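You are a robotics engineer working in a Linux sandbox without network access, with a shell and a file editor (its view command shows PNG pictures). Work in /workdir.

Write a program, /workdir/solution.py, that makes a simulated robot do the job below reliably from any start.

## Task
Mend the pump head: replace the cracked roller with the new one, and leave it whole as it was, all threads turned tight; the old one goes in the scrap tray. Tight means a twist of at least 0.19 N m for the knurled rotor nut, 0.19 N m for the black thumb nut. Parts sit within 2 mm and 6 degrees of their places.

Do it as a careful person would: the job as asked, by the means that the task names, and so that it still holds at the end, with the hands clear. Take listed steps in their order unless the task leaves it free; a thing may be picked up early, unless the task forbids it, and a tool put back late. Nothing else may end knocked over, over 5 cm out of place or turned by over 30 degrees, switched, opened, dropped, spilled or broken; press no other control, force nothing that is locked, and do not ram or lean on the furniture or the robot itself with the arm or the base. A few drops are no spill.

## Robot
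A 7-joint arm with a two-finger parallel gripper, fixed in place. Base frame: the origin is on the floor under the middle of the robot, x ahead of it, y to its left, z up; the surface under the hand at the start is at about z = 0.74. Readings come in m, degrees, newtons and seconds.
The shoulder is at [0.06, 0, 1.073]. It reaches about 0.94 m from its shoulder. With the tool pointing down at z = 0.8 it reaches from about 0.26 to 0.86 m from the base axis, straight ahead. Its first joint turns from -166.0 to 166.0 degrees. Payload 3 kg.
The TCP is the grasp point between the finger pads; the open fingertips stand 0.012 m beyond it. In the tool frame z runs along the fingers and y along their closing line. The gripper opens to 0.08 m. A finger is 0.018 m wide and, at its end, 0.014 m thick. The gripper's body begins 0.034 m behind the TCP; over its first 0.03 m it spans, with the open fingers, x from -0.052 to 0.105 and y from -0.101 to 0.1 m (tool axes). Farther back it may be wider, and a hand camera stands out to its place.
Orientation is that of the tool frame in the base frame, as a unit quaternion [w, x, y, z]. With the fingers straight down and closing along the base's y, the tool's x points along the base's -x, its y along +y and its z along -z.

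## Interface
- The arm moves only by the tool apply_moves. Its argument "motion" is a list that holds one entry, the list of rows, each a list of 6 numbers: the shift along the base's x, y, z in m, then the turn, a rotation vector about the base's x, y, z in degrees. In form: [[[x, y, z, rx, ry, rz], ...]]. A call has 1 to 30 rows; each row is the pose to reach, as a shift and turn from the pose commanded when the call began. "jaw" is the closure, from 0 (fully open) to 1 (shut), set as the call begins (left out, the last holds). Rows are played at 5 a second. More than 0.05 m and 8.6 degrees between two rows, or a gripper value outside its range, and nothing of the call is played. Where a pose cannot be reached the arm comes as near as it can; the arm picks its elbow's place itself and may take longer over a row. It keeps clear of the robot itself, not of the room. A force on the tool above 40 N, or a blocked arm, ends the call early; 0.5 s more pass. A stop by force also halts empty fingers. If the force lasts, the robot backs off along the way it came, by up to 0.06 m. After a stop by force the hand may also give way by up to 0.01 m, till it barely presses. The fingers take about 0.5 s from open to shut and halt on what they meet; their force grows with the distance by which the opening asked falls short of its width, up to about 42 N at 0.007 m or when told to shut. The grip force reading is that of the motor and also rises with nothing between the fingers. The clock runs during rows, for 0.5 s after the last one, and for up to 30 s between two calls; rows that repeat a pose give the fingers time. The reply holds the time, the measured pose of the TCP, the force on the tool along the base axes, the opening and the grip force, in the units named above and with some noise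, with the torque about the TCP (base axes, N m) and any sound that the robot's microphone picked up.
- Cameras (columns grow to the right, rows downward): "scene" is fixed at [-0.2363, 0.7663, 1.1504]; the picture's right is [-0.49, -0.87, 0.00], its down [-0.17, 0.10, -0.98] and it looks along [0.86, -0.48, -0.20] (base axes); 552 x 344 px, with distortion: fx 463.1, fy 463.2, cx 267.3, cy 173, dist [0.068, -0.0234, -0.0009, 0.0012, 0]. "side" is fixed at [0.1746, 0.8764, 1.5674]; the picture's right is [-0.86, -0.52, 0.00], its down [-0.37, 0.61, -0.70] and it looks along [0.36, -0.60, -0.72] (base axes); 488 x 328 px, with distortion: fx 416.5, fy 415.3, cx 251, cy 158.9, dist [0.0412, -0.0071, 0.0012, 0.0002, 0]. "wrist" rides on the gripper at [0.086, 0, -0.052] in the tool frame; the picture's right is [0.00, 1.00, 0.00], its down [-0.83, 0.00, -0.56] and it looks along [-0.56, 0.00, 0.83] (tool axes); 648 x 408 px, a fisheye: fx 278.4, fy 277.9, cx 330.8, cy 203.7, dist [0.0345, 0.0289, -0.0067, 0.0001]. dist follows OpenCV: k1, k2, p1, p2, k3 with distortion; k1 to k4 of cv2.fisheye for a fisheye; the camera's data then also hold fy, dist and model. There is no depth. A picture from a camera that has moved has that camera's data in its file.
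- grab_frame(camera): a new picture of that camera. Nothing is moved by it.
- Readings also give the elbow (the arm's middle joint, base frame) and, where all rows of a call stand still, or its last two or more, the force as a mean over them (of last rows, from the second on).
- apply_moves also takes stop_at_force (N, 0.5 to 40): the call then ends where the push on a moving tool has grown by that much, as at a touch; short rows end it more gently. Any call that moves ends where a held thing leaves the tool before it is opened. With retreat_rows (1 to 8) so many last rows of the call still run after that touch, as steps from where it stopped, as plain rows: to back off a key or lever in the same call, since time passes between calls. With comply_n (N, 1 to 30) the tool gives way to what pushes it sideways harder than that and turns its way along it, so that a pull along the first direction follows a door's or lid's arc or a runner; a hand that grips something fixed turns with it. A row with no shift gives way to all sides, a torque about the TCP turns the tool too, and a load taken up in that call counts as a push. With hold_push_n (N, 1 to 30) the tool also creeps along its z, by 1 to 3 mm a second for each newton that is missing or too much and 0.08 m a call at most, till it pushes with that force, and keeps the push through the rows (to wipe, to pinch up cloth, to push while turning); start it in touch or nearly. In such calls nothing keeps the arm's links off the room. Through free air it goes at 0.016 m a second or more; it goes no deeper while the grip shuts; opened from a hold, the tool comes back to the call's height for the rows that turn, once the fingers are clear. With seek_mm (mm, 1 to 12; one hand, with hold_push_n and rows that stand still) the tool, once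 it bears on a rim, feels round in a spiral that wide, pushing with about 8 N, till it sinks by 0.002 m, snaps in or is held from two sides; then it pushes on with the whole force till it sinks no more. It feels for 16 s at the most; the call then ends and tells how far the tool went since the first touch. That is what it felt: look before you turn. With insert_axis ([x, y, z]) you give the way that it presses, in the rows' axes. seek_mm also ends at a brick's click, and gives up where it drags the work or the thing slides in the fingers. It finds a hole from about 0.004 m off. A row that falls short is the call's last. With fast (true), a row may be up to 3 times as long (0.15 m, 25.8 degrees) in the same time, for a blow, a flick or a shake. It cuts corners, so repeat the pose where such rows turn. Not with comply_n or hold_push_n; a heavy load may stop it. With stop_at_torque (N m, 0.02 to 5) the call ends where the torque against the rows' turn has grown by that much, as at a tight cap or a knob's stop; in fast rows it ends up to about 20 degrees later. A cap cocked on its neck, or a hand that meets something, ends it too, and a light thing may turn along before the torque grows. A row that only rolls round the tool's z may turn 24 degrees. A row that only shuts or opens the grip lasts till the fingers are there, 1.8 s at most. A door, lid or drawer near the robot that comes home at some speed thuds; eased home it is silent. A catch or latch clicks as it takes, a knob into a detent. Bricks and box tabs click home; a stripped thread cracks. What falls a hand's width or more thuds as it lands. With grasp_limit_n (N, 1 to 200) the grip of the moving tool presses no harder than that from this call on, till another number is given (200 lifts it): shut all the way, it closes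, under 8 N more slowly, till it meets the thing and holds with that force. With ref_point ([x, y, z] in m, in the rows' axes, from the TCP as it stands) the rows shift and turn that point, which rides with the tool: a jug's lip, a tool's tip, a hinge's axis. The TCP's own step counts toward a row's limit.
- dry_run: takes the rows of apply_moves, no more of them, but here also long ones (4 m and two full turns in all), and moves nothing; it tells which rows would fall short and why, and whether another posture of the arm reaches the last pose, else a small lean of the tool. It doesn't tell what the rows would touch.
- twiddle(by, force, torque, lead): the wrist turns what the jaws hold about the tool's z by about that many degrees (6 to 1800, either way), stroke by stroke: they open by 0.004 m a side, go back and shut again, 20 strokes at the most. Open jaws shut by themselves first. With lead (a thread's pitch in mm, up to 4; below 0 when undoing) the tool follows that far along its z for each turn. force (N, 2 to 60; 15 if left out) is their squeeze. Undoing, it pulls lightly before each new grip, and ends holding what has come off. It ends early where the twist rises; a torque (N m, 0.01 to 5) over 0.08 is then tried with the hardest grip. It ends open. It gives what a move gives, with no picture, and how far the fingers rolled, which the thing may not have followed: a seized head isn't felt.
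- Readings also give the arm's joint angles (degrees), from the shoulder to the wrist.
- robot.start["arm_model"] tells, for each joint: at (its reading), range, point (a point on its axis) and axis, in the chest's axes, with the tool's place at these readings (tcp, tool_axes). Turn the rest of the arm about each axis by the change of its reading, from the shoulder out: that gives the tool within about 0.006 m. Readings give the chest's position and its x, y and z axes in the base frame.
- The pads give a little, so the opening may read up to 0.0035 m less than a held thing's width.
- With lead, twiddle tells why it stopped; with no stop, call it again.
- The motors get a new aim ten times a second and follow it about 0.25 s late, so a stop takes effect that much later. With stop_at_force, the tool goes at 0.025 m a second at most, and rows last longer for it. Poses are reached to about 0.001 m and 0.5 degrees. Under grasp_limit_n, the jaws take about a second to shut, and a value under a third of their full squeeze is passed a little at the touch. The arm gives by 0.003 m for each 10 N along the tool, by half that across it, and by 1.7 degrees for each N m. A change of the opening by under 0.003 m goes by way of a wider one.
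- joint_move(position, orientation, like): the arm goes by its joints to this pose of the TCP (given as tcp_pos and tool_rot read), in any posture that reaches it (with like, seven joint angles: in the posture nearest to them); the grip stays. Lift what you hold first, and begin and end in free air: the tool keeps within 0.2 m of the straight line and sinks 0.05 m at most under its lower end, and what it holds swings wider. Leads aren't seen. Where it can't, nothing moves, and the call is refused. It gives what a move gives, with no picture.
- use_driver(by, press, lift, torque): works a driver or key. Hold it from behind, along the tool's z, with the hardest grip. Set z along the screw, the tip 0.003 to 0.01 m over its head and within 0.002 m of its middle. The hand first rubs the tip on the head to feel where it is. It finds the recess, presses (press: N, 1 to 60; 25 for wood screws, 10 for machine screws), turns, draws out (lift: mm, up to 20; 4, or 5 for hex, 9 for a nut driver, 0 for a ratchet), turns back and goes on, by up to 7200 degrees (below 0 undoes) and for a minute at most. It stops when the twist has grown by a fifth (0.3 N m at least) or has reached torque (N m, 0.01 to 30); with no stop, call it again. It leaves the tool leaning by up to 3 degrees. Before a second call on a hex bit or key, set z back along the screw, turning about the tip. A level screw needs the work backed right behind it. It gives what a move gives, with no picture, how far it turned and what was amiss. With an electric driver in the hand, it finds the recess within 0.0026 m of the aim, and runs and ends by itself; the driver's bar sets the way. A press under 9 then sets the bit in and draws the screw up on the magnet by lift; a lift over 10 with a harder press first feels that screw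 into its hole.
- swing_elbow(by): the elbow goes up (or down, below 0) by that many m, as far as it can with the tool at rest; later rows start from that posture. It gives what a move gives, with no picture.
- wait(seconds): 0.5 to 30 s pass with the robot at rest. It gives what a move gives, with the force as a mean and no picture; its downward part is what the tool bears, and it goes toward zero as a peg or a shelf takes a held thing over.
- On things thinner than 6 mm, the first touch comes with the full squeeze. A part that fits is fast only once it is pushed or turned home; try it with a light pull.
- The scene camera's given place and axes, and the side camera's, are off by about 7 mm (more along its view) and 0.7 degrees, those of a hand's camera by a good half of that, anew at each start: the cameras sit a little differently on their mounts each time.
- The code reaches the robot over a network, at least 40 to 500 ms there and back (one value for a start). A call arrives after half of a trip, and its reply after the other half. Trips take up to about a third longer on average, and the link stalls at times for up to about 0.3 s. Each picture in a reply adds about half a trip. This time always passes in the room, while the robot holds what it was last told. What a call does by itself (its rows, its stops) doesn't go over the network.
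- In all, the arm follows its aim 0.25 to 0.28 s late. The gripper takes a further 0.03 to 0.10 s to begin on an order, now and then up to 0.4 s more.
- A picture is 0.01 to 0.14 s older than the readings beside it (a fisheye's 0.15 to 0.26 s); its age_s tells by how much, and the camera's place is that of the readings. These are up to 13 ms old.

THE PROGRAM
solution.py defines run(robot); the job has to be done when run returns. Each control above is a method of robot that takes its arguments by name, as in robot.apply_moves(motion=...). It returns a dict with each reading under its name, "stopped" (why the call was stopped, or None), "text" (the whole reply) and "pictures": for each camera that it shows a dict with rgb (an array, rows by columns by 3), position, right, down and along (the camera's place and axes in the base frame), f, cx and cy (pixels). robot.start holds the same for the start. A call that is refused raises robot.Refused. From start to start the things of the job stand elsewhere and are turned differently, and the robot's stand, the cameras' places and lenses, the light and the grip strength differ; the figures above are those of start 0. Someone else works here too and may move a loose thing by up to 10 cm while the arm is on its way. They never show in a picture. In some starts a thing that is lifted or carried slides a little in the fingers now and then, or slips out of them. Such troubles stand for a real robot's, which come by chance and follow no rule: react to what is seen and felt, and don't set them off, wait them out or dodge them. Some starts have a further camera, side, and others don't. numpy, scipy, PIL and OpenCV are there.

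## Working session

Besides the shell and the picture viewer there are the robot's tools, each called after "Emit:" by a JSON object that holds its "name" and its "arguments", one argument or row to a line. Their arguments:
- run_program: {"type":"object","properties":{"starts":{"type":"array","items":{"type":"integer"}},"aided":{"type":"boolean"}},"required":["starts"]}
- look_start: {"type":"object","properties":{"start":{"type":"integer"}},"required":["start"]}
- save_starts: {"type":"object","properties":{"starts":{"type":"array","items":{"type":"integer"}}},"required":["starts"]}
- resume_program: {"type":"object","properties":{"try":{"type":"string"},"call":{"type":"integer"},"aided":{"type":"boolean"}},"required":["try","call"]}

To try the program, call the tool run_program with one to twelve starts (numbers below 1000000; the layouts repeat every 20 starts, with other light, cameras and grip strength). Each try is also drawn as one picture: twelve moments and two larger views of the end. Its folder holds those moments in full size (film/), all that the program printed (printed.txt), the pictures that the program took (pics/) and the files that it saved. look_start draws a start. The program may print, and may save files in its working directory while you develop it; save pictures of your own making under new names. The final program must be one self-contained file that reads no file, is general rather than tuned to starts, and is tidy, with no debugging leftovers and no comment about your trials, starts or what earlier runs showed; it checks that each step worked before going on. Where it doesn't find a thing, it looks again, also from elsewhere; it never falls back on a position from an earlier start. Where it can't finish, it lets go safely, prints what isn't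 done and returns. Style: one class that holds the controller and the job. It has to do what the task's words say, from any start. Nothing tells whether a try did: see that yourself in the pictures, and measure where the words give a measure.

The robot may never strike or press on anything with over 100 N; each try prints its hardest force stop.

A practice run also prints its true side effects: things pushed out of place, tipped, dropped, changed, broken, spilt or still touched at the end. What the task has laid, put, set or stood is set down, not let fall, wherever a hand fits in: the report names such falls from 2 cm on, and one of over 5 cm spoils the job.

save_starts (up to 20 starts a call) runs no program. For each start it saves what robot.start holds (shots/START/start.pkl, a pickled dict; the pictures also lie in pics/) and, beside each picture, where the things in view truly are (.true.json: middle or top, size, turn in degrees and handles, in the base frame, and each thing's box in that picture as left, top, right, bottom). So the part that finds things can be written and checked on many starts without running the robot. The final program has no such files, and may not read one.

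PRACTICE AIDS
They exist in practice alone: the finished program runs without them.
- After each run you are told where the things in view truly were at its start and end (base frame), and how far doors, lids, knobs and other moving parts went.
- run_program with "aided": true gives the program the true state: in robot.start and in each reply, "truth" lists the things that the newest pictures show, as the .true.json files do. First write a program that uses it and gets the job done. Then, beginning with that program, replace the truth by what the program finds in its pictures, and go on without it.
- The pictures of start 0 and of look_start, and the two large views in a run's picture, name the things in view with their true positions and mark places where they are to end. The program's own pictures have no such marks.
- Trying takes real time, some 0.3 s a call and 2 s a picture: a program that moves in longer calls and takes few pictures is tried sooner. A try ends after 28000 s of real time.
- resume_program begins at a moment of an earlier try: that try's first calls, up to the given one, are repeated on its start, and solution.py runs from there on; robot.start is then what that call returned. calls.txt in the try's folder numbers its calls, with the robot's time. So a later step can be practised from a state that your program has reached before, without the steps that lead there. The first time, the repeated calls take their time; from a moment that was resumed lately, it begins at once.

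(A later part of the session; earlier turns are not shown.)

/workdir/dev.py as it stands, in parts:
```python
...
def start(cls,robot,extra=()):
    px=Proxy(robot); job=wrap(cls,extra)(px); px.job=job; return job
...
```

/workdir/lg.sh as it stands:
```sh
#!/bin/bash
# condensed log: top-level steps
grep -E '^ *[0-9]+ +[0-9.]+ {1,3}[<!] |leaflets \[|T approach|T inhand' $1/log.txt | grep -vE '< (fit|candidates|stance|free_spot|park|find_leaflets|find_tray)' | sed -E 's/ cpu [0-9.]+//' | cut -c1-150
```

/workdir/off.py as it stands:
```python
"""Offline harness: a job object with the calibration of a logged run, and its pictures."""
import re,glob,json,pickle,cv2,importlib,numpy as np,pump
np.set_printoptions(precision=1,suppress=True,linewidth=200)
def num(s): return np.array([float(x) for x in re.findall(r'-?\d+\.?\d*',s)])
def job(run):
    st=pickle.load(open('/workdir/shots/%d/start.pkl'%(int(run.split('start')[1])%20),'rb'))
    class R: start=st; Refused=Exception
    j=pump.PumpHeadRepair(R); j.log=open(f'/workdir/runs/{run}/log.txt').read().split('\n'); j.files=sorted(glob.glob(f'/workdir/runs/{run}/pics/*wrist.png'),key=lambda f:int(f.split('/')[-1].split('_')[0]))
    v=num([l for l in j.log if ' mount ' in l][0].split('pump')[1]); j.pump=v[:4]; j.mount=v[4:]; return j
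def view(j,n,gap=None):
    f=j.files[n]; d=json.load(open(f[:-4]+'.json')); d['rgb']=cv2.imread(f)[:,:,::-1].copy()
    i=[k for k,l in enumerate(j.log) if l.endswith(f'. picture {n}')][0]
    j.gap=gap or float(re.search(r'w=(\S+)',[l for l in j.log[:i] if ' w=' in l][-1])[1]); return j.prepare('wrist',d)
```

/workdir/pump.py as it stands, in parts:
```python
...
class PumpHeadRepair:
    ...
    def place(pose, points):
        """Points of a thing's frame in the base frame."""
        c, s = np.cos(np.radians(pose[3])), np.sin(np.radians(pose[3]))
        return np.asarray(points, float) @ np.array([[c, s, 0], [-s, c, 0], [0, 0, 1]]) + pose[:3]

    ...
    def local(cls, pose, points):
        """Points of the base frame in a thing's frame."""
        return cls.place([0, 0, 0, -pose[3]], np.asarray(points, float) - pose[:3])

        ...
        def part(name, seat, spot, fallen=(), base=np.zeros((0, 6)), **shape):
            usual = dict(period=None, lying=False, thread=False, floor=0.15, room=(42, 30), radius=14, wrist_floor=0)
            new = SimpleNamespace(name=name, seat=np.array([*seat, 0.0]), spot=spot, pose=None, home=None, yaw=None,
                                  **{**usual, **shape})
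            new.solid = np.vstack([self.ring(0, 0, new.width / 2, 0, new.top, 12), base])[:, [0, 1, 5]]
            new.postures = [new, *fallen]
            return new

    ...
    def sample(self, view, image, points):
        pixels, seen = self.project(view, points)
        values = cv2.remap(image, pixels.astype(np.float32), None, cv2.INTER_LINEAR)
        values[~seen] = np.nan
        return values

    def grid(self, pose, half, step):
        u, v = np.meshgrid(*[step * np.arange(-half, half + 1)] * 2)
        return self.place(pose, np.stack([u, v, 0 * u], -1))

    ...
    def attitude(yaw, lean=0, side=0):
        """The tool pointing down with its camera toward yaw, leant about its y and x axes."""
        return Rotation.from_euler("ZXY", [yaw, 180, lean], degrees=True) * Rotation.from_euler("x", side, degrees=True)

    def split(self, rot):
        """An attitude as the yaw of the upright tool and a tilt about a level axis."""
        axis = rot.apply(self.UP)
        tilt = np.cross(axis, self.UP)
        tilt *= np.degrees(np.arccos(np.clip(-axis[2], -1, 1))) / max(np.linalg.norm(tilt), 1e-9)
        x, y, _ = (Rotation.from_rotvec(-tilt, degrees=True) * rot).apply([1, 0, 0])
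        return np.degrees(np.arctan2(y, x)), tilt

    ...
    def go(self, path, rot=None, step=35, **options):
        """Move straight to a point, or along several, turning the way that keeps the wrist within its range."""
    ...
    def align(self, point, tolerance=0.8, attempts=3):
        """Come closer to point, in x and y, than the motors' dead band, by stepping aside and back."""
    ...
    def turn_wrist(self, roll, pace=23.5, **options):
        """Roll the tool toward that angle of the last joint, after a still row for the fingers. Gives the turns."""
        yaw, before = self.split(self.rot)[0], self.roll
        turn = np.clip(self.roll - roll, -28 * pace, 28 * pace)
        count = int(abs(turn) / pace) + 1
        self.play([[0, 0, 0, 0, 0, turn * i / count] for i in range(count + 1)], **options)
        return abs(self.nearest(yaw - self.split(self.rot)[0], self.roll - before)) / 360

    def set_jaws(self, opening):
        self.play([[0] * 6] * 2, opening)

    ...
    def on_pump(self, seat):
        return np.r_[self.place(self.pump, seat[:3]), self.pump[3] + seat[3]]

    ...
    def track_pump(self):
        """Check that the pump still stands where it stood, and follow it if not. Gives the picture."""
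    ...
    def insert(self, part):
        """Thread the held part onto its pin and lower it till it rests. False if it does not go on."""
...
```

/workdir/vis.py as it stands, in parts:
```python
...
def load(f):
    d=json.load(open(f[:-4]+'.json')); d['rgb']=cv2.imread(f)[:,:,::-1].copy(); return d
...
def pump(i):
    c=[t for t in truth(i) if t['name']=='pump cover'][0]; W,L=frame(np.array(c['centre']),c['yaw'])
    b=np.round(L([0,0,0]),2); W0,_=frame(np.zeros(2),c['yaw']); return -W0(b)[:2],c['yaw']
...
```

View /workdir/tmp/a.png

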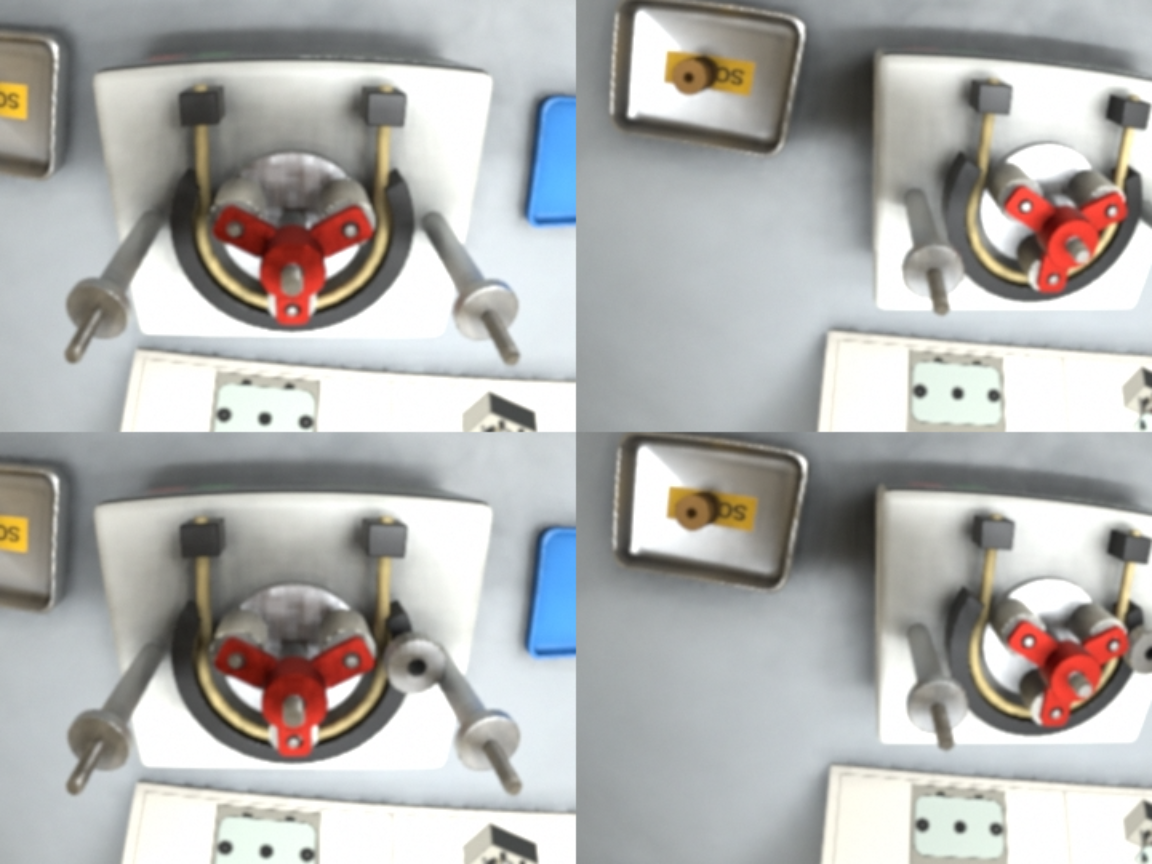

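```bash
cd /workdir; cat > tmp/e11.py <<'E'
import sys; sys.path.insert(0,'/workdir')
import off,dr,cv2,re,glob,numpy as np
from scipy import ndimage
def tops(j,part,before,after,thr=0.2,sig=4):
    def change(pair, points):
        old, new = (j.sample(view, cv2.GaussianBlur(view["log"], (0, 0), 0.8), j.place(view["pump"], points)) for view in pair)
        new -= np.nanmedian(new - old, axis=(0, 1))
        low, high = ndimage.minimum_filter(old, (3, 3, 1)), ndimage.maximum_filter(old, (3, 3, 1))
        return np.clip(np.nan_to_num(np.maximum(new - high, low - new).max(2)) / thr - 0.3, 0, 1)
    pairs=list(zip(before,after))
    points = np.array([j.grid([0, 0, height, 0], 66, 1.5) for height in range(77, 172, 3)])
    scores = np.array([np.prod([change(pair, layer) for pair in pairs], axis=0) for layer in points])
    scores = ndimage.gaussian_filter(scores, (1, part.width / sig, part.width / sig))
    seat = part.seat[:3] + part.top / 2 * j.UP
    ray = j.local(j.pump, np.mean([new["eye"] for _, new in pairs], axis=0)) - seat
    emptied = np.linalg.norm(np.cross(points - seat, ray), axis=-1) < (part.width / 2 + 2) * np.linalg.norm(ray)
    resting = (abs(points) < (92, 77, 124)).all(-1)
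    if part.seat[2] > j.cover.seat[2]:
        resting = np.where((abs(points[..., :2]) < (86, 56)).all(-1), points[..., 2] > 153, resting)
    t=(scores == ndimage.maximum_filter(scores, 5))&resting&~emptied&(scores>0.05)
    o=np.argsort(-scores[t])[:2]
    return [(points[t][k].round().tolist(),round(float(scores[t][k]),2)) for k in o]
if __name__=='__main__':
    j=off.job('020_start6'); j.pump=np.array([615.3,374.9,739.3,315.2])
    V=[off.view(j,n) for n in (65,66,71,72)]
    for sig in(4,6): print(tops(j,j.rotor_nut,V[:2],V[2:],sig=sig))
    # steps without a fall: consecutive photographs, the part having gone from its seat or come onto it
    for run in ('020_start6','020_start12','020_start13'):
        j=off.job(run); L=j.log; S=[]
        for i,l in enumerate(L):
            m=re.search(r'> (remove|install) (.*)',l)
            if m:
                k=[x for x in range(i,len(L)) if re.search(r'\[ *9[3-7]\.\d* +-?\d\.\d* +2(39|4[01])\.\d*\]',L[x]) and 'wait' in L[x]][0]
                n=int(L[k+1].split()[-1]); P=off.num([x for x in L[:k] if ' pump [' in x][-1].split('pump')[1])[:4]
                j.pump=P; S.append((m[1],m[2],[off.view(j,n-1),off.view(j,n)],P))
        order=[*j.thumb_nuts,*j.spacers,j.cover,j.rotor_nut,j.plate,j.old_roller]
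        order+=[j.new_roller]+order[-2::-1]
        j.old_roller.seat[:2]=j.new_roller.seat[:2]=off.num([x for x in L if ' cracked [' in x][0].split('cracked')[1])[:2]
        for a,b,p in zip(S,S[1:],order):
            if a[0]=='remove':
                j.pump=b[3]; print(run,a[0],a[1],tops(j,p,a[2],b[2]),'|',tops(j,p,a[2],b[2],sig=6)[:1])
E
python3 tmp/e11.py 2>&1 | grep -v Warn
```

```text
[([-51.0, -4.0, 92.0], 0.29)]
[([-50.0, -4.0, 92.0], 0.44), ([-60.0, 0.0, 77.0], 0.42)]
020_start6 remove thumb nut [] | []
020_start6 remove thumb nut [] | []
020_start6 remove spacer [] | []
020_start6 remove spacer [] | []
020_start6 remove cover [([42.0, -14.0, 77.0], 0.79), ([-2.0, 3.0, 77.0], 0.77)] | [([45.0, -14.0, 77.0], 0.93)]
020_start6 remove rotor nut [] | [([9.0, 38.0, 77.0], 0.09)]
020_start6 remove rotor plate [] | [([2.0, 22.0, 110.0], 0.57)]
020_start6 remove cracked roller [] | []
020_start12 remove thumb nut [] | [([-9.0, -42.0, 167.0], 0.07)]
020_start12 remove thumb nut [] | []
020_start12 remove spacer [] | []
020_start12 remove spacer [] | []
020_start12 remove cover [([21.0, -9.0, 77.0], 0.8), ([-6.0, 6.0, 77.0], 0.77)] | [([20.0, -9.0, 77.0], 0.94)]
020_start12 remove rotor nut [] | [([12.0, 36.0, 77.0], 0.08)]
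020_start12 remove rotor plate [] | [([2.0, -10.0, 77.0], 0.57)]
020_start12 remove cracked roller [] | []
Traceback (most recent call last):
  File "/workdir/tmp/e11.py", line 33, in <module>
    k=[x for x in range(i,len(L)) if re.search(r'\[ *9[3-7]\.\d* +-?\d\.\d* +2(39|4[01])\.\d*\]',L[x]) and 'wait' in L[x]][0]
      ~~~~~~~~~~~~~~~~~~~~~~~~~~~~~~~~~~~~~~~~~~~~~~~~~~~~~~~~~~~~~~~~~~~~~~~~~~~~~~~~~~~~~~~~~~~~~~~~~~~~~~~~~~~~~~~~~~~~^^^
IndexError: list index out of range
```

```bash
cd /workdir; for s in 12 13; do echo == $s; grep -E ' pump \[' runs/020_start$s/log.txt | awk '{k=$4" "$5" "$6" "$7" "$8; if(k!=p) print; p=k}' | cut -c1-100; ./lg.sh runs/020_start$s | grep -E '< (remove|install)|!' | awk '{printf "%s:%s ",$1,$2}'; echo; done; python3 - <<'E'
import re,numpy as np
for s in (12,13):
    for l in open(f'/workdir/runs/020_start{s}/log.txt'):
        m=re.search(r'F=\[([^\]]*)\]',l)
        if m and np.linalg.norm([float(x) for x in m[1].split()][:2])>6: print(s,l[:190].rstrip())
E
```

```text
== 12
  24   33.7    pump [579.9 339.2 739.5 315. ] mount [ 1.1 -2.9  6.4 -0.4 -0.2 -0. ]
 107  185.2    pump [572.7 329.7 739.5 325. ]
 114  194.2    pump [572.1 329.7 739.5 325.1]
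 187  351.1   pump [572.4 328.4 739.5 324.6]
 764 1525.8    pump [572.  329.  739.5 324.4]
127:224.9 180:341.9 204:384.0 227:423.1 251:467.7 303:588.3 331:641.4 359:694.5 430:853.8 465:921.9 525:1056.7 568:1128.4 603:1188.0 641:1252.4 707:1400.9 772:1538.0 
== 13
  24   29.5    pump [614.9 304.  739.8 314.9] mount [-0.9  1.7  1.  -0.3 -0.1  0.6]
  57   70.0   pump [614.9 304.  739.8 314.9]
 161  282.3   pump [614.4 301.8 739.8 313.8]
 313  555.0   pump [613.9 301.7 739.8 313.8]
 644 1160.7    pump [614.2 300.6 739.8 313.3]
103:168.1 154:274.2 178:311.9 202:347.9 226:387.2 278:498.9 306:547.1 332:593.3 372:669.2 409:733.9 479:876.2 514:931.6 549:985.4 585:1041.4 650:1169.5 718:1297.4 
12   70   98.5     . apply 9 {'jaw': 1.0} [-69.3   1.3 178.1] j7=-188 F=[6.8 1.4 0.3] Mz=0.03 w=25.0
12   79  123.6     . apply 13 {'jaw': 1.0} [-69.9  -0.9 179. ] j7=-178 F=[-6.9 -0.6  3.3] Mz=-0.03 w=24.7
12   82  132.2     . apply 13 {'jaw': 1.0} [-70.4  -0.7 178.5] j7=-179 F=[-6.3 -1.1  0. ] Mz=0.01 w=24.4
12   85  140.9     . apply 13 {'jaw': 1.0} [-70.7  -1.1 180.8] j7=-179 F=[-8.2 -0.9 -0.2] Mz=0.01 w=24.9
12   88  148.9     . apply 13 {'jaw': 1.0} [-71.5  -0.7 180.8] j7=-179 F=[-10.    1.1   1. ] Mz=0.0 w=24.7
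12   91  157.2     . apply 13 {'jaw': 1.0} [-73.2   0.3 181.2] j7=-180 F=[-14.7   5.4   3. ] Mz=0.07 w=24.8
12   95  167.2     . apply 13 {'jaw': 1.0} [-72.7  -2.5 184.6] j7=-180 F=[-13.6   0.7   5.6] Mz=0.06 w=25.3
13  147  258.0     . apply 13 {'jaw': 1.0} [ 70.7   0.7 183.6] j7=-180 F=[10.9 -1.8  0.8] Mz=0.01 w=25.0
13  253  436.3     . apply 13 {'jaw': 1.0} [  0.1   0.6 143.3] j7=-179 F=[6.  0.9 0.7] Mz=0.03 w=24.9
13  454  823.1    . apply 13 {'stop_at_torque': 0.15, 'jaw': 1.0} [  1.5   0.3 141.3] j7=78 F=[5.9 4.7 0.4] Mz=-0.01 w=24.5
13  463  848.0    . apply 13 {'stop_at_torque': 0.15, 'jaw': 1.0} [  1.4   0.1 142. ] j7=78 F=[5.1 3.7 0.8] Mz=0.02 w=24.6
```

```bash
cd /workdir; awk '$1>=60 && $1<=116' runs/020_start12/log.txt | grep -vE 'picture [0-9]|> track_pump|< track_pump' | cut -c1-170; echo; awk '$1>=126 && $1<=152' runs/020_start13/log.txt | grep -vE 'picture [0-9]|> track_pump|< track_pump' | cut -c1-170
```

```text
  60   82.5   > take_off thumb nut 0
  61   84.5     . apply 4  [ -1.3   0.3 215. ] j7=-28 F=[ 0.7 -0.3 -0.9] Mz=0.02 w=36.1  
  62   85.8     . wait  {'seconds': 0.6} [ -0.8   0.2 215. ] j7=-28 F=[ 0.1 -0.2  0.2] Mz=-0.03 w=36.1  
  63   85.8    pump [579.9 339.2 739.5 315. ]
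  63   85.8    < stance thumb nut = (225.04, 0) cpu 0.0
  64   87.6    . apply 3 {'jaw': 0.55} [-68.5   1.3 213.4] j7=-22 F=[-0.1  0.8  0. ] Mz=0.01 w=36.1  
  64   87.6    > grasp thumb nut [531.1 387.9 916.5] rot
  65   89.9     . apply 8 {'stop_at_force': 4} [-68.9   1.5 190.9] j7=-23 F=[-0.3  0.1  0.8] Mz=0.02 w=36.1  
  66   91.3     . apply 3 {'stop_at_force': 5} [-70.1   0.6 191.1] j7=-23 F=[-0.7  0.4  0. ] Mz=0.04 w=36.1  
  67   92.7     . apply 3 {'stop_at_force': 5} [-69.3  -0.7 190.9] j7=-23 F=[ 0.5  0.2 -1. ] Mz=0.01 w=36.1  
  68   94.6     . apply 6 {'stop_at_force': 4} [-69.9  -1.1 177.6] j7=-24 F=[-0.3 -1.1 -0.7] Mz=0.0 w=36.1  
  69   96.0     . apply 2 {'jaw': 1.0} [-69.3  -1.  177.7] j7=-24 F=[ 1.  -0.8  0.3] Mz=-0.03 w=25.0  
  69   96.0    < grasp thumb nut = True cpu 0.0
  69   96.0    > unscrew thumb nut 0
  70   98.5     . apply 9 {'jaw': 1.0} [-69.3   1.3 178.1] j7=-188 F=[6.8 1.4 0.3] Mz=0.03 w=25.0  
  71  100.3     . apply 2 {'jaw': 0.57} [-68.9  -0.9 177.1] j7=-188 F=[-0.4  0.4  0.1] Mz=-0.02 w=34.9  
  72  103.9     . apply 14  [-70.2  -0.4 177. ] j7=78 F=[-0.3  0.6  0. ] Mz=-0.02 w=34.9  
  73  107.5     . apply 13 {'jaw': 1.0} [-69.4  -0.  177.8] j7=-178 F=[1.  1.1 0.9] Mz=0.03 w=24.3  
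  74  108.6     . apply 2 {'jaw': 0.57} [-69.6  -0.2 177.3] j7=-178 F=[0.2 0.2 0.3] Mz=-0.01 w=34.7  
  75  112.0     . apply 13  [-69.1  -0.4 176.7] j7=78 F=[ 0.9  0.7 -0.6] Mz=0.01 w=34.7  
  76  115.5     . apply 13 {'jaw': 1.0} [-70.1  -1.4 177.2] j7=-178 F=[-3.4 -0.2 -0.4] Mz=-0.03 w=25.0  
  77  116.7     . apply 2 {'jaw': 0.57} [-68.8  -0.7 177.5] j7=-178 F=[0.3 0.2 0.5] Mz=0.01 w=35.0  
  78  120.1     . apply 13  [-68.9  -0.7 177.9] j7=79 F=[-1.4 -0.3  0.5] Mz=0.0 w=35.0  
  79  123.6     . apply 13 {'jaw': 1.0} [-69.9  -0.9 179. ] j7=-178 F=[-6.9 -0.6  3.3] Mz=-0.03 w=24.7  
  80  125.2     . apply 2 {'jaw': 0.57} [-68.5   0.1 178.3] j7=-178 F=[-0.3  0.1  0. ] Mz=-0.01 w=35.2  
  81  128.6     . apply 13  [-68.1   0.4 178.2] j7=79 F=[-0.2 -1.  -0.1] Mz=-0.01 w=35.2  
  82  132.2     . apply 13 {'jaw': 1.0} [-70.4  -0.7 178.5] j7=-179 F=[-6.3 -1.1  0. ] Mz=0.01 w=24.4  
  83  133.9     . apply 2 {'jaw': 0.57} [-69.2   0.2 179.9] j7=-178 F=[0.  0.  0.1] Mz=0.01 w=34.3  
  84  137.3     . apply 13  [-67.9   0.7 180.2] j7=79 F=[0.3 0.1 0.1] Mz=0.01 w=34.3  
  85  140.9     . apply 13 {'jaw': 1.0} [-70.7  -1.1 180.8] j7=-179 F=[-8.2 -0.9 -0.2] Mz=0.01 w=24.9  
  86  142.0     . apply 2 {'jaw': 0.57} [-67.6   1.4 181.2] j7=-179 F=[ 0.7 -1.  -0.1] Mz=-0.04 w=34.6  
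  87  145.4     . apply 13  [-67.6   1.9 180.7] j7=79 F=[-0.3 -0.6 -0.7] Mz=0.04 w=34.6  
  88  148.9     . apply 13 {'jaw': 1.0} [-71.5  -0.7 180.8] j7=-179 F=[-10.    1.1   1. ] Mz=0.0 w=24.7  
  89  150.1     . apply 2 {'jaw': 0.57} [-66.4   1.7 181.4] j7=-179 F=[-0.6  0.1  0.5] Mz=0.01 w=34.9  
  90  153.5     . apply 13  [-66.7   1.8 180.8] j7=79 F=[ 0.4 -0.2 -0.1] Mz=-0.02 w=34.9  
  91  157.2     . apply 13 {'jaw': 1.0} [-73.2   0.3 181.2] j7=-180 F=[-14.7   5.4   3. ] Mz=0.07 w=24.8  
  92  159.1     . apply 5 {'stop_at_force': 7} [-73.3   0.5 181.1] j7=-180 F=[-2.1  4.3 -3.2] Mz=0.06 w=24.8 r 5: TOUCH 
  93  160.3     . apply 2 {'jaw': 0.57} [-68.7  -0.  183.3] j7=-180 F=[-2.2  1.9  0.9] Mz=0.0 w=35.3  
  94  163.6     . apply 13  [-66.9  -0.  184.3] j7=80 F=[0.2 0.1 0.2] Mz=0.06 w=34.6  
  95  167.2     . apply 13 {'jaw': 1.0} [-72.7  -2.5 184.6] j7=-180 F=[-13.6   0.7   5.6] Mz=0.06 w=25.3  
  96  168.7     . apply 5 {'stop_at_force': 7} [-72.8  -2.4 184.7] j7=-180 F=[-1.7  0.4  1. ] Mz=0.01 w=25.3 r 4: TOUCH 
  97  169.9     . apply 2 {'jaw': 0.57} [-68.6   0.3 182.4] j7=-180 F=[0.4 0.  1.2] Mz=0.03 w=34.9  
  98  173.2     . apply 13  [-68.8   0.3 182.1] j7=80 F=[-0.5  0.1 -0.3] Mz=-0.01 w=34.9  
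  99  176.0     . apply 13 {'jaw': 1.0} [-71.2   2.  183.3] j7=-57 F=[ 0.4 -0.6 -0.5] Mz=0.02 w=0.0 r 9: the held thing left the tool; the commanded pose is now the measu
  99  176.0    < unscrew thumb nut = None cpu 0.1
 100  177.3    . apply 2 {'jaw': 0.55} [-71.2   1.9 183.4] j7=-57 F=[ 0.1 -0.3  0.1] Mz=0.0 w=35.9  
 100  177.3   < take_off thumb nut = False cpu 0.2
 100  177.3   > feel thumb nut
 101  178.7     . apply 3  [-71.7   2.  216.1] j7=-56 F=[0.4 0.  0.9] Mz=0.01 w=35.9  
 102  180.7     . apply 6  [  1.   -0.3 215.8] j7=-26 F=[-0.4  0.3  0.5] Mz=-0.04 w=35.9  
 103  182.0     . wait  {'seconds': 0.6} [  0.8  -0.3 215.8] j7=-26 F=[-0.2 -0.   0.3] Mz=0.0 w=35.9  
 105  183.8     . apply 3  [ -0.1  -0.7 214.7] j7=-35 F=[0.1 0.6 0.1] Mz=-0.03 w=35.9  
 106  185.2     . wait  {'seconds': 0.6} [ -0.1  -0.7 214.7] j7=-35 F=[0.1 0.1 0. ] Mz=0.0 w=35.9  
 107  185.2    pump [572.7 329.7 739.5 325. ]
 108  186.9    . apply 3 {'jaw': 0.88} [-68.1   0.8 215.7] j7=-27 F=[-1.   0.1 -0.4] Mz=-0.02 w=9.9  
 109  188.3    . apply 3  [-68.8   0.2 203. ] j7=-29 F=[ 0.1 -0.2  0.2] Mz=0.09 w=9.9  
 110  190.3    . apply 6 {'stop_at_force': 5} [-69.6   0.6 192.7] j7=-29 F=[-1.1  0.1  0.6] Mz=0.04 w=9.9 r 6: TOUCH 
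 111  191.5    . apply 2  [-70.2   1.  215.7] j7=-27 F=[-0.6  0.3 -0.4] Mz=0.02 w=9.9  
 111  191.5   < feel thumb nut = 6.44 cpu 0.1
 111  191.5   > take_off thumb nut 6.44
 112  192.9     . apply 3  [ -0.5  -0.2 216.1] j7=-35 F=[-0.1 -0.5 -1.4] Mz=0.02 w=9.9  
 113  194.2     . wait  {'seconds': 0.6} [ -0.8  -0.2 216.1] j7=-35 F=[ 0.  -0.2 -0.3] Mz=0.01 w=9.9  
 114  194.2    pump [572.1 329.7 739.5 325.1]
 115  196.0    . apply 3 {'jaw': 0.55} [-71.2   0.5 213.7] j7=-27 F=[-0.7  0.   0. ] Mz=0.0 w=36.2  
 115  196.0    > grasp thumb nut [515.6 369.2 922.9] rot
 116  197.9     . apply 6 {'stop_at_force': 4} [-69.2  -0.2 196.3] j7=-29 F=[ 0.1 -0.3 -0.1] Mz=0.02 w=36.2  

 126  202.4     . apply 2 {'jaw': 0.57} [ 68.7  -0.7 176.8] j7=-179 F=[-0.4  0.7 -0.8] Mz=0.02 w=34.5  
 127  205.6     . apply 13  [ 68.4  -0.2 176.4] j7=80 F=[-0.2 -0.7  0.1] Mz=0.05 w=34.5  
 128  209.0     . apply 13 {'jaw': 1.0} [ 69.    0.7 177.3] j7=-180 F=[ 3.4 -0.7  1. ] Mz=0.01 w=24.9  
 129  210.4     . apply 2 {'jaw': 0.57} [ 68.5  -0.3 178. ] j7=-179 F=[0.3 0.  0.2] Mz=-0.02 w=35.0  
 130  213.7     . apply 13  [ 68.    0.1 177.7] j7=79 F=[ 0.2 -0.5 -0.5] Mz=-0.01 w=35.0  
 131  217.1     . apply 13 {'jaw': 1.0} [ 69.4   0.7 178.3] j7=-180 F=[ 2.5 -0.5 -0.2] Mz=0.02 w=24.4  
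 132  218.2     . apply 2 {'jaw': 0.57} [ 68.5  -0.3 178.9] j7=-179 F=[-0.2 -0.4  0. ] Mz=-0.01 w=34.6  
 133  221.4     . apply 13  [ 69.   -0.6 177.6] j7=79 F=[0.  0.6 0. ] Mz=-0.02 w=34.6  
 134  224.8     . apply 13 {'jaw': 1.0} [ 69.4   0.3 178.9] j7=-179 F=[ 2.4 -3.4  0.1] Mz=0.05 w=24.7  
 135  226.5     . apply 2 {'jaw': 0.57} [ 67.9  -0.1 179.1] j7=-179 F=[-0.8  0.4 -0.9] Mz=-0.01 w=34.4  
 136  229.7     . apply 13  [ 68.8  -0.2 179.6] j7=79 F=[ 0.  -1.1 -0.5] Mz=0.01 w=34.4  
 137  233.2     . apply 13 {'jaw': 1.0} [ 69.4   0.4 180.2] j7=-179 F=[ 3.  -1.1  0.6] Mz=0.02 w=24.9  
 138  234.4     . apply 2 {'jaw': 0.57} [ 68.7   0.1 179.8] j7=-179 F=[0.9 0.5 0.1] Mz=-0.01 w=35.0  
 139  237.6     . apply 13  [ 68.   -0.2 180.3] j7=79 F=[-0.5  0.1  0.4] Mz=0.02 w=35.0  
 140  241.0     . apply 13 {'jaw': 1.0} [ 69.8   0.6 181. ] j7=-180 F=[ 4.3 -0.9  0.3] Mz=-0.02 w=24.4  
 141  242.6     . apply 2 {'jaw': 0.57} [ 68.1  -0.1 180.4] j7=-179 F=[ 0.7  0.7 -0.6] Mz=0.03 w=34.6  
 142  245.8     . apply 13  [ 67.2   0.1 181.1] j7=80 F=[ 0.6 -0.4  0. ] Mz=0.01 w=34.6  
 143  249.3     . apply 13 {'jaw': 1.0} [ 70.4   0.4 181.8] j7=-180 F=[ 4.6 -3.5  0.7] Mz=0.05 w=24.4  
 144  250.4     . apply 5 {'stop_at_force': 7} [ 70.4   0.4 181.8] j7=-180 F=[ 3.6 -1.2 -1.3] Mz=0.0 w=24.4 r 3: TOUCH 
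 145  251.4     . apply 2 {'jaw': 0.57} [ 66.1  -0.2 182.7] j7=-180 F=[-0.1  0.4 -0.5] Mz=0.01 w=34.2  
 146  254.6     . apply 13  [ 67.4  -0.1 182.6] j7=80 F=[ 0.9 -0.5  0.3] Mz=0.0 w=34.2  
 147  258.0     . apply 13 {'jaw': 1.0} [ 70.7   0.7 183.6] j7=-180 F=[10.9 -1.8  0.8] Mz=0.01 w=25.0  
 148  259.6     . apply 5 {'stop_at_force': 7} [ 67.3   0.  189.8] j7=-180 F=[-0.4  0.1  0. ] Mz=-0.02 w=25.0  
 148  259.6    < unscrew thumb nut = 913.47 cpu 0.1
 149  260.8    . apply 3 {'stop_at_force': 10} [ 67.3   0.1 194.2] j7=-180 F=[-0.5 -0.2  0.3] Mz=-0.01 w=25.0  
 149  260.8   < take_off thumb nut = True cpu 0.1
 149  260.8   > park
 149  260.8    > carry [466.  105.8 755.9] rot
 150  261.9     . apply 2  [ 67.5  -0.8 202.2] j7=-180 F=[-0.2  0.1  1. ] Mz=-0.02 w=25.0  
 151  266.6     . apply 21  [  33.2 -245.8   91. ] j7=-37 F=[0.1 0.  0. ] Mz=-0.03 w=25.0  
 151  266.6    < carry = None cpu 0.0
 151  266.6    > put_down [466.  105.8 755.9]
 152  270.9     . apply 18 {'stop_at_force': 4} [  34.8 -244.7   25.4] j7=-46 F=[-0.1  0.6  1. ] Mz=0.0 w=25.0  
```

```bash
cd /workdir; cat > solution.py <<'E'
import sys; sys.path.insert(0,'/workdir')
import numpy as np, importlib, pump, dev
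def run(robot):
    st=robot.start
    if 'arm_model' not in st:
        import pickle; s0=pickle.load(open('/workdir/shots/12/start.pkl','rb')); st['arm_model']=s0['arm_model']; st.setdefault('chest position',s0['chest position'])
    j=dev.start(pump.PumpHeadRepair,robot); j.pump=np.array([579.9,339.2,739.5,315.]); p=j.thumb_nuts[0]
    seat=j.on_pump(p.seat)
    def say(t):
        r=j.reply; print(t,j.local(j.pump,j.tcp).round(1),'F',np.round(r['ft_force'],1),'M',r['moment'],'tilt',j.split(j.rot)[1].round(1),'j7',j.roll,'t',r['time_s'],'w',round(j.gap,1),r['stopped'])
    say('start')
    j.turn_wrist(-200,opening=0,comply_n=2); say('first')
    for k,(off,opt) in enumerate(((0,dict(comply_n=2)),(2,dict(comply_n=2)),(-2,dict(comply_n=1)),(2,dict(comply_n=4)),(2,dict()))):
        j.set_jaws(35); say(' open')
        j.turn_wrist(100); 
        pt=np.r_[seat[:2],seat[2]+15+0.6*k]+j.rot.apply([off,0,0])
        j.go(pt,j.attitude(j.split(j.rot)[0])); j.align(pt); say(f' ready {off} {opt}')
        for roll in (0,-90,-180):
            j.turn_wrist(roll,opening=0,**opt); say('   part')
    print(j.reply['text'][:900])
    j.set_jaws(35); j.track_pump(); print(j.pump)
E
```

```text
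(no output)
```

Emit:
{"name": "resume_program", "arguments": {
  "try": "020_start12",
  "call": 69,
  "aided": true
}}

```text
start 12: the program crashed; ended at 187 s after 49 calls; force stops 0; side effects: none; picture: runs/021_start12/film.png
truly, at the start (base frame, m): roller middle [0.598, 0.358, 0.831], turned -45.0 degrees; roller middle [0.555, 0.346, 0.831], turned -45.0 degrees; roller middle [0.464, 0.278, 0.753], turned 40.0 degrees; rotor plate middle [0.584, 0.343, 0.853], turned -45.0 degrees; pump cover middle [0.58, 0.339, 0.899], turned -45.0 degrees; nylon spacer middle [0.531, 0.388, 0.897], turned -45.0 degrees; nylon spacer middle [0.629, 0.291, 0.897], turned -45.0 degrees; knurled rotor nut middle [0.58, 0.339, 0.868], turned -45.0 degrees; black thumb nut middle [0.531, 0.388, 0.907], turned -45.0 degrees; black thumb nut middle [0.629, 0.291, 0.907], turned -45.0 degrees; cracked roller middle [0.587, 0.314, 0.831], turned -45.0 degrees; scrap top [0.683, 0.166, 0.744], turned -154.0 degrees
truly, at the end (base frame, m): roller middle [0.598, 0.358, 0.831], turned -45.0 degrees; roller middle [0.554, 0.346, 0.831], turned -45.0 degrees; roller middle [0.464, 0.278, 0.753], turned 40.0 degrees; rotor plate middle [0.583, 0.343, 0.853], turned -45.0 degrees; pump cover middle [0.579, 0.34, 0.899], turned -45.0 degrees; nylon spacer middle [0.53, 0.388, 0.897], turned -45.0 degrees; nylon spacer middle [0.628, 0.291, 0.897], turned -45.0 degrees; knurled rotor nut middle [0.579, 0.34, 0.868], turned -45.0 degrees; black thumb nut middle [0.53, 0.388, 0.912], turned 72.0 degrees; black thumb nut middle [0.628, 0.291, 0.907], turned -45.0 degrees; cracked roller middle [0.586, 0.315, 0.831], turned -45.0 degrees; scrap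 top [0.683, 0.166, 0.744], turned -154.0 degrees; roller pump middle [0.579, 0.34, 0.826], turned -45.0 degrees; spares dish middle [0.424, 0.467, 0.746], turned -39.0 degrees; scrap tray middle [0.683, 0.166, 0.751], turned -154.0 degrees; pump leaflet middle [0.813, 0.537, 0.873], turned -48.0 degrees
0.04, 0.01] tilt [-0.2  0.3  0. ] j7 -83.2 t 135.5 w 24.8 None
   part [-70.1  -2.9 178.4] F [ 0.9 -5.6 -1.2] M [-0.02, -0.04, 0.0] tilt [-0.5 -0.3  0. ] j7 -173.5 t 137.7 w 24.8 None
 open [-70.1  -2.9 178.4] F [-0.4  0.   0. ] M [-0.01, 0.0, 0.01] tilt [-0.5 -0.3  0. ] j7 -173.6 t 139.5 w 34.5 None
 ready 2 {'comply_n': 4} [-71.5  -0.2 178.5] F [-0.8  0.2  0.5] M [-0.02, 0.0, -0.03] tilt [ 0.3 -0.4  0. ] j7 86.0 t 145.4 w 34.5 None
   part [-69.9  -2.  179. ] F [-1.7 -5.2  0.9] M [-0.02, 0.03, -0.01] tilt [ 0.2  0.4 -0. ] j7 4.6 t 147.6 w 24.9 None
   part [-68.1  -0.6 179.1] F [ 8.2 -0.9 -0.1] M [-0.07, 0.11, -0.01] tilt [-0.4  0.2  0. ] j7 -84.1 t 149.7 w 24.9 None
   part [-69.6   1.4 179.2] F [ 1.9  3.  -0.2] M [-0.08, 0.01, 0.0] tilt [-0.1 -0.4  0. ] j7 -174.0 t 151.8 w 24.8 None
 open [-68.7   0.3 179.3] F [ 0.6 -0.3 -0.3] M [-0.02, -0.01, -0.02] tilt [-0.   0.1  0. ] j7 -174.0 t 153.2 w 34.9 None
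 ready 2 {} [-71.1   0.3 178.4] F [ 0.5  0.4 -0.8] M [0.0, -0.02, 0.0] tilt [ 0.4 -0.3  0. ] j7 85.6 t 159.1 w 34.9 None
   part [-69.8  -1.8 178.8] F [-3.1 -7.   1.6] M [0.1, 0.15, 0.02] tilt [ 0.3  0.3 -0. ] j7 4.9 t 161.0 w 24.8 None
   part [-68.2  -0.6 179. ] F [ 3.1 -3.   3. ] M [-0.13, 0.03, -0.04] tilt [-0.2  0.1  0. ] j7 -85.3 t 163.0 w 24.8 None
   part [-69.7   1.3 179.4] F [ 3.  -0.8  0.3] M [-0.11, -0.17, -0.02] tilt [-0.1 -0.4  0. ] j7 -174.6 t 165.0 w 24.8 None
time_s: 165.0
tcp_pos: [0.5316, 0.3894, 0.9189]
tool_rot: [0.002, 0.934, 0.358, 0.003]
ft_force: [3.0, -0.8, 0.3]
moment: [-0.11, -0.17, -0.02]
grip_width: 0.0248
grasp_force: 45.3
joint angles: [19.3, 22.8, 21.4, 113.2, -11.8, 45.9, -174.6]
elbow: [0.2313, 0.0911, 1.336]
joints allow a turn about the tool's z of: [310.0, -60.0]
chest position: [0.0002, -0.0001, 1.0732]
chest axes: [[1.0, 0.0, -0.0001], [0.0, 1.0, 0.0], [0.0001, 0.0, 1.0]]
Traceback (most recent call last):
  File "solution.py", line 21, in run
    j.set_jaws(35); j.track_pump(); print(j.pump)
                    ~~~~~~~~~~~~^^
  File "/workdir/dev.py", line 48, in f
    try: r=getattr(cls,name)(self,*a,**k)
           ~~~~~~~~~~~~~~~~~^^^^^^^^^^^^^
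  File "/workdir/pump.py", line 624, in track_pump
    raise RuntimeError("the pump is no longer to be seen")
RuntimeError: the pump is no longer to be seen
```

```bash
cd /workdir; head -36 runs/021_start12/printed.txt | cut -c1-150
```

```text
start [-69.2  -1.1 177.7] F [ 1.  -1.4  0.4] M [0.03, 0.13, -0.01] tilt [ 0.  -0.1  0. ] j7 -23.5 t 96.0 w 24.9 None
first [-69.1   1.3 178.1] F [0.2 3.  2. ] M [0.24, 0.12, -0.02] tilt [ 0.2  0.2 -0. ] j7 -185.4 t 99.1 w 24.9 None
 open [-68.7   0.5 177. ] F [0.3 0.  0. ] M [-0.04, 0.01, 0.01] tilt [ 0.2  0.2 -0. ] j7 -185.5 t 100.5 w 35.0 None
 ready 0 {'comply_n': 2} [-69.4  -0.6 176.4] F [-0.4  0.  -0.3] M [0.0, 0.01, 0.0] tilt [ 0.1 -0.2  0. ] j7 79.7 t 106.7 w 35.0 None
   part [-69.3  -0.1 176.6] F [0.9 0.2 0. ] M [0.0, -0.01, 0.03] tilt [ 0.2  0.  -0. ] j7 8.1 t 108.8 w 24.1 None
   part [-69.5  -0.1 176.8] F [-0.5 -0.2  0.8] M [0.06, -0.06, 0.03] tilt [-0.2  0.1  0. ] j7 -81.2 t 111.0 w 24.1 None
   part [-69.5  -0.2 177. ] F [ 0.7 -0.6  0.5] M [0.02, -0.01, 0.03] tilt [-0.2 -0.3  0. ] j7 -173.3 t 113.2 w 24.1 None
 open [-69.5  -0.2 177. ] F [-0.4  1.  -0.2] M [-0.02, -0.02, 0.02] tilt [-0.2 -0.3  0. ] j7 -173.1 t 114.3 w 35.3 None
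 ready 2 {'comply_n': 2} [-70.9   0.6 177.3] F [ 0.9  0.5 -0.1] M [-0.01, -0.01, -0.01] tilt [ 0.3 -0.   0. ] j7 82.5 t 118.8 w 35.3 None
   part [-70.1  -1.7 177.4] F [-1.9 -4.7 -0.2] M [0.05, -0.03, 0.01] tilt [ 0.2  0.2 -0. ] j7 6.9 t 121.0 w 24.7 None
   part [-68.   -0.5 177.9] F [ 4.9 -0.3  1.6] M [-0.01, 0.09, -0.04] tilt [-0.2  0.3  0. ] j7 -82.8 t 123.2 w 24.7 None
   part [-69.1   1.6 178.1] F [-1.2  3.   0.9] M [-0.11, 0.01, -0.07] tilt [-0.3 -0.1  0. ] j7 -173.7 t 125.3 w 24.7 None
 open [-67.7   1.3 176.9] F [-0.2 -0.1  0.4] M [0.03, 0.0, 0.0] tilt [-0.3 -0.1  0. ] j7 -173.5 t 126.7 w 35.5 None
 ready -2 {'comply_n': 1} [-66.5  -0.4 177.8] F [-0.4  0.1 -0.5] M [-0.02, -0.05, 0.02] tilt [ 0.3 -0.4  0. ] j7 84.4 t 131.2 w 35.5 None
   part [-68.7   2.4 178. ] F [-1.   3.9  0. ] M [0.0, 0.01, 0.0] tilt [ 0.3  0.2 -0. ] j7 5.9 t 133.4 w 24.8 None
   part [-72.3   0.5 178.2] F [-5.2 -0.9 -0.9] M [0.04, -0.04, 0.01] tilt [-0.2  0.3  0. ] j7 -83.2 t 135.5 w 24.8 None
   part [-70.1  -2.9 178.4] F [ 0.9 -5.6 -1.2] M [-0.02, -0.04, 0.0] tilt [-0.5 -0.3  0. ] j7 -173.5 t 137.7 w 24.8 None
 open [-70.1  -2.9 178.4] F [-0.4  0.   0. ] M [-0.01, 0.0, 0.01] tilt [-0.5 -0.3  0. ] j7 -173.6 t 139.5 w 34.5 None
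 ready 2 {'comply_n': 4} [-71.5  -0.2 178.5] F [-0.8  0.2  0.5] M [-0.02, 0.0, -0.03] tilt [ 0.3 -0.4  0. ] j7 86.0 t 145.4 w 34.5 None
   part [-69.9  -2.  179. ] F [-1.7 -5.2  0.9] M [-0.02, 0.03, -0.01] tilt [ 0.2  0.4 -0. ] j7 4.6 t 147.6 w 24.9 None
   part [-68.1  -0.6 179.1] F [ 8.2 -0.9 -0.1] M [-0.07, 0.11, -0.01] tilt [-0.4  0.2  0. ] j7 -84.1 t 149.7 w 24.9 None
   part [-69.6   1.4 179.2] F [ 1.9  3.  -0.2] M [-0.08, 0.01, 0.0] tilt [-0.1 -0.4  0. ] j7 -174.0 t 151.8 w 24.8 None
 open [-68.7   0.3 179.3] F [ 0.6 -0.3 -0.3] M [-0.02, -0.01, -0.02] tilt [-0.   0.1  0. ] j7 -174.0 t 153.2 w 34.9 None
 ready 2 {} [-71.1   0.3 178.4] F [ 0.5  0.4 -0.8] M [0.0, -0.02, 0.0] tilt [ 0.4 -0.3  0. ] j7 85.6 t 159.1 w 34.9 None
   part [-69.8  -1.8 178.8] F [-3.1 -7.   1.6] M [0.1, 0.15, 0.02] tilt [ 0.3  0.3 -0. ] j7 4.9 t 161.0 w 24.8 None
   part [-68.2  -0.6 179. ] F [ 3.1 -3.   3. ] M [-0.13, 0.03, -0.04] tilt [-0.2  0.1  0. ] j7 -85.3 t 163.0 w 24.8 None
   part [-69.7   1.3 179.4] F [ 3.  -0.8  0.3] M [-0.11, -0.17, -0.02] tilt [-0.1 -0.4  0. ] j7 -174.6 t 165.0 w 24.8 None
time_s: 165.0
tcp_pos: [0.5316, 0.3894, 0.9189]
tool_rot: [0.002, 0.934, 0.358, 0.003]
ft_force: [3.0, -0.8, 0.3]
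moment: [-0.11, -0.17, -0.02]
grip_width: 0.0248
grasp_force: 45.3
joint angles: [19.3, 22.8, 21.4, 113.2, -11.8, 45.9, -174.6]
elbow: [0.2313, 0.0911, 1.336]
```

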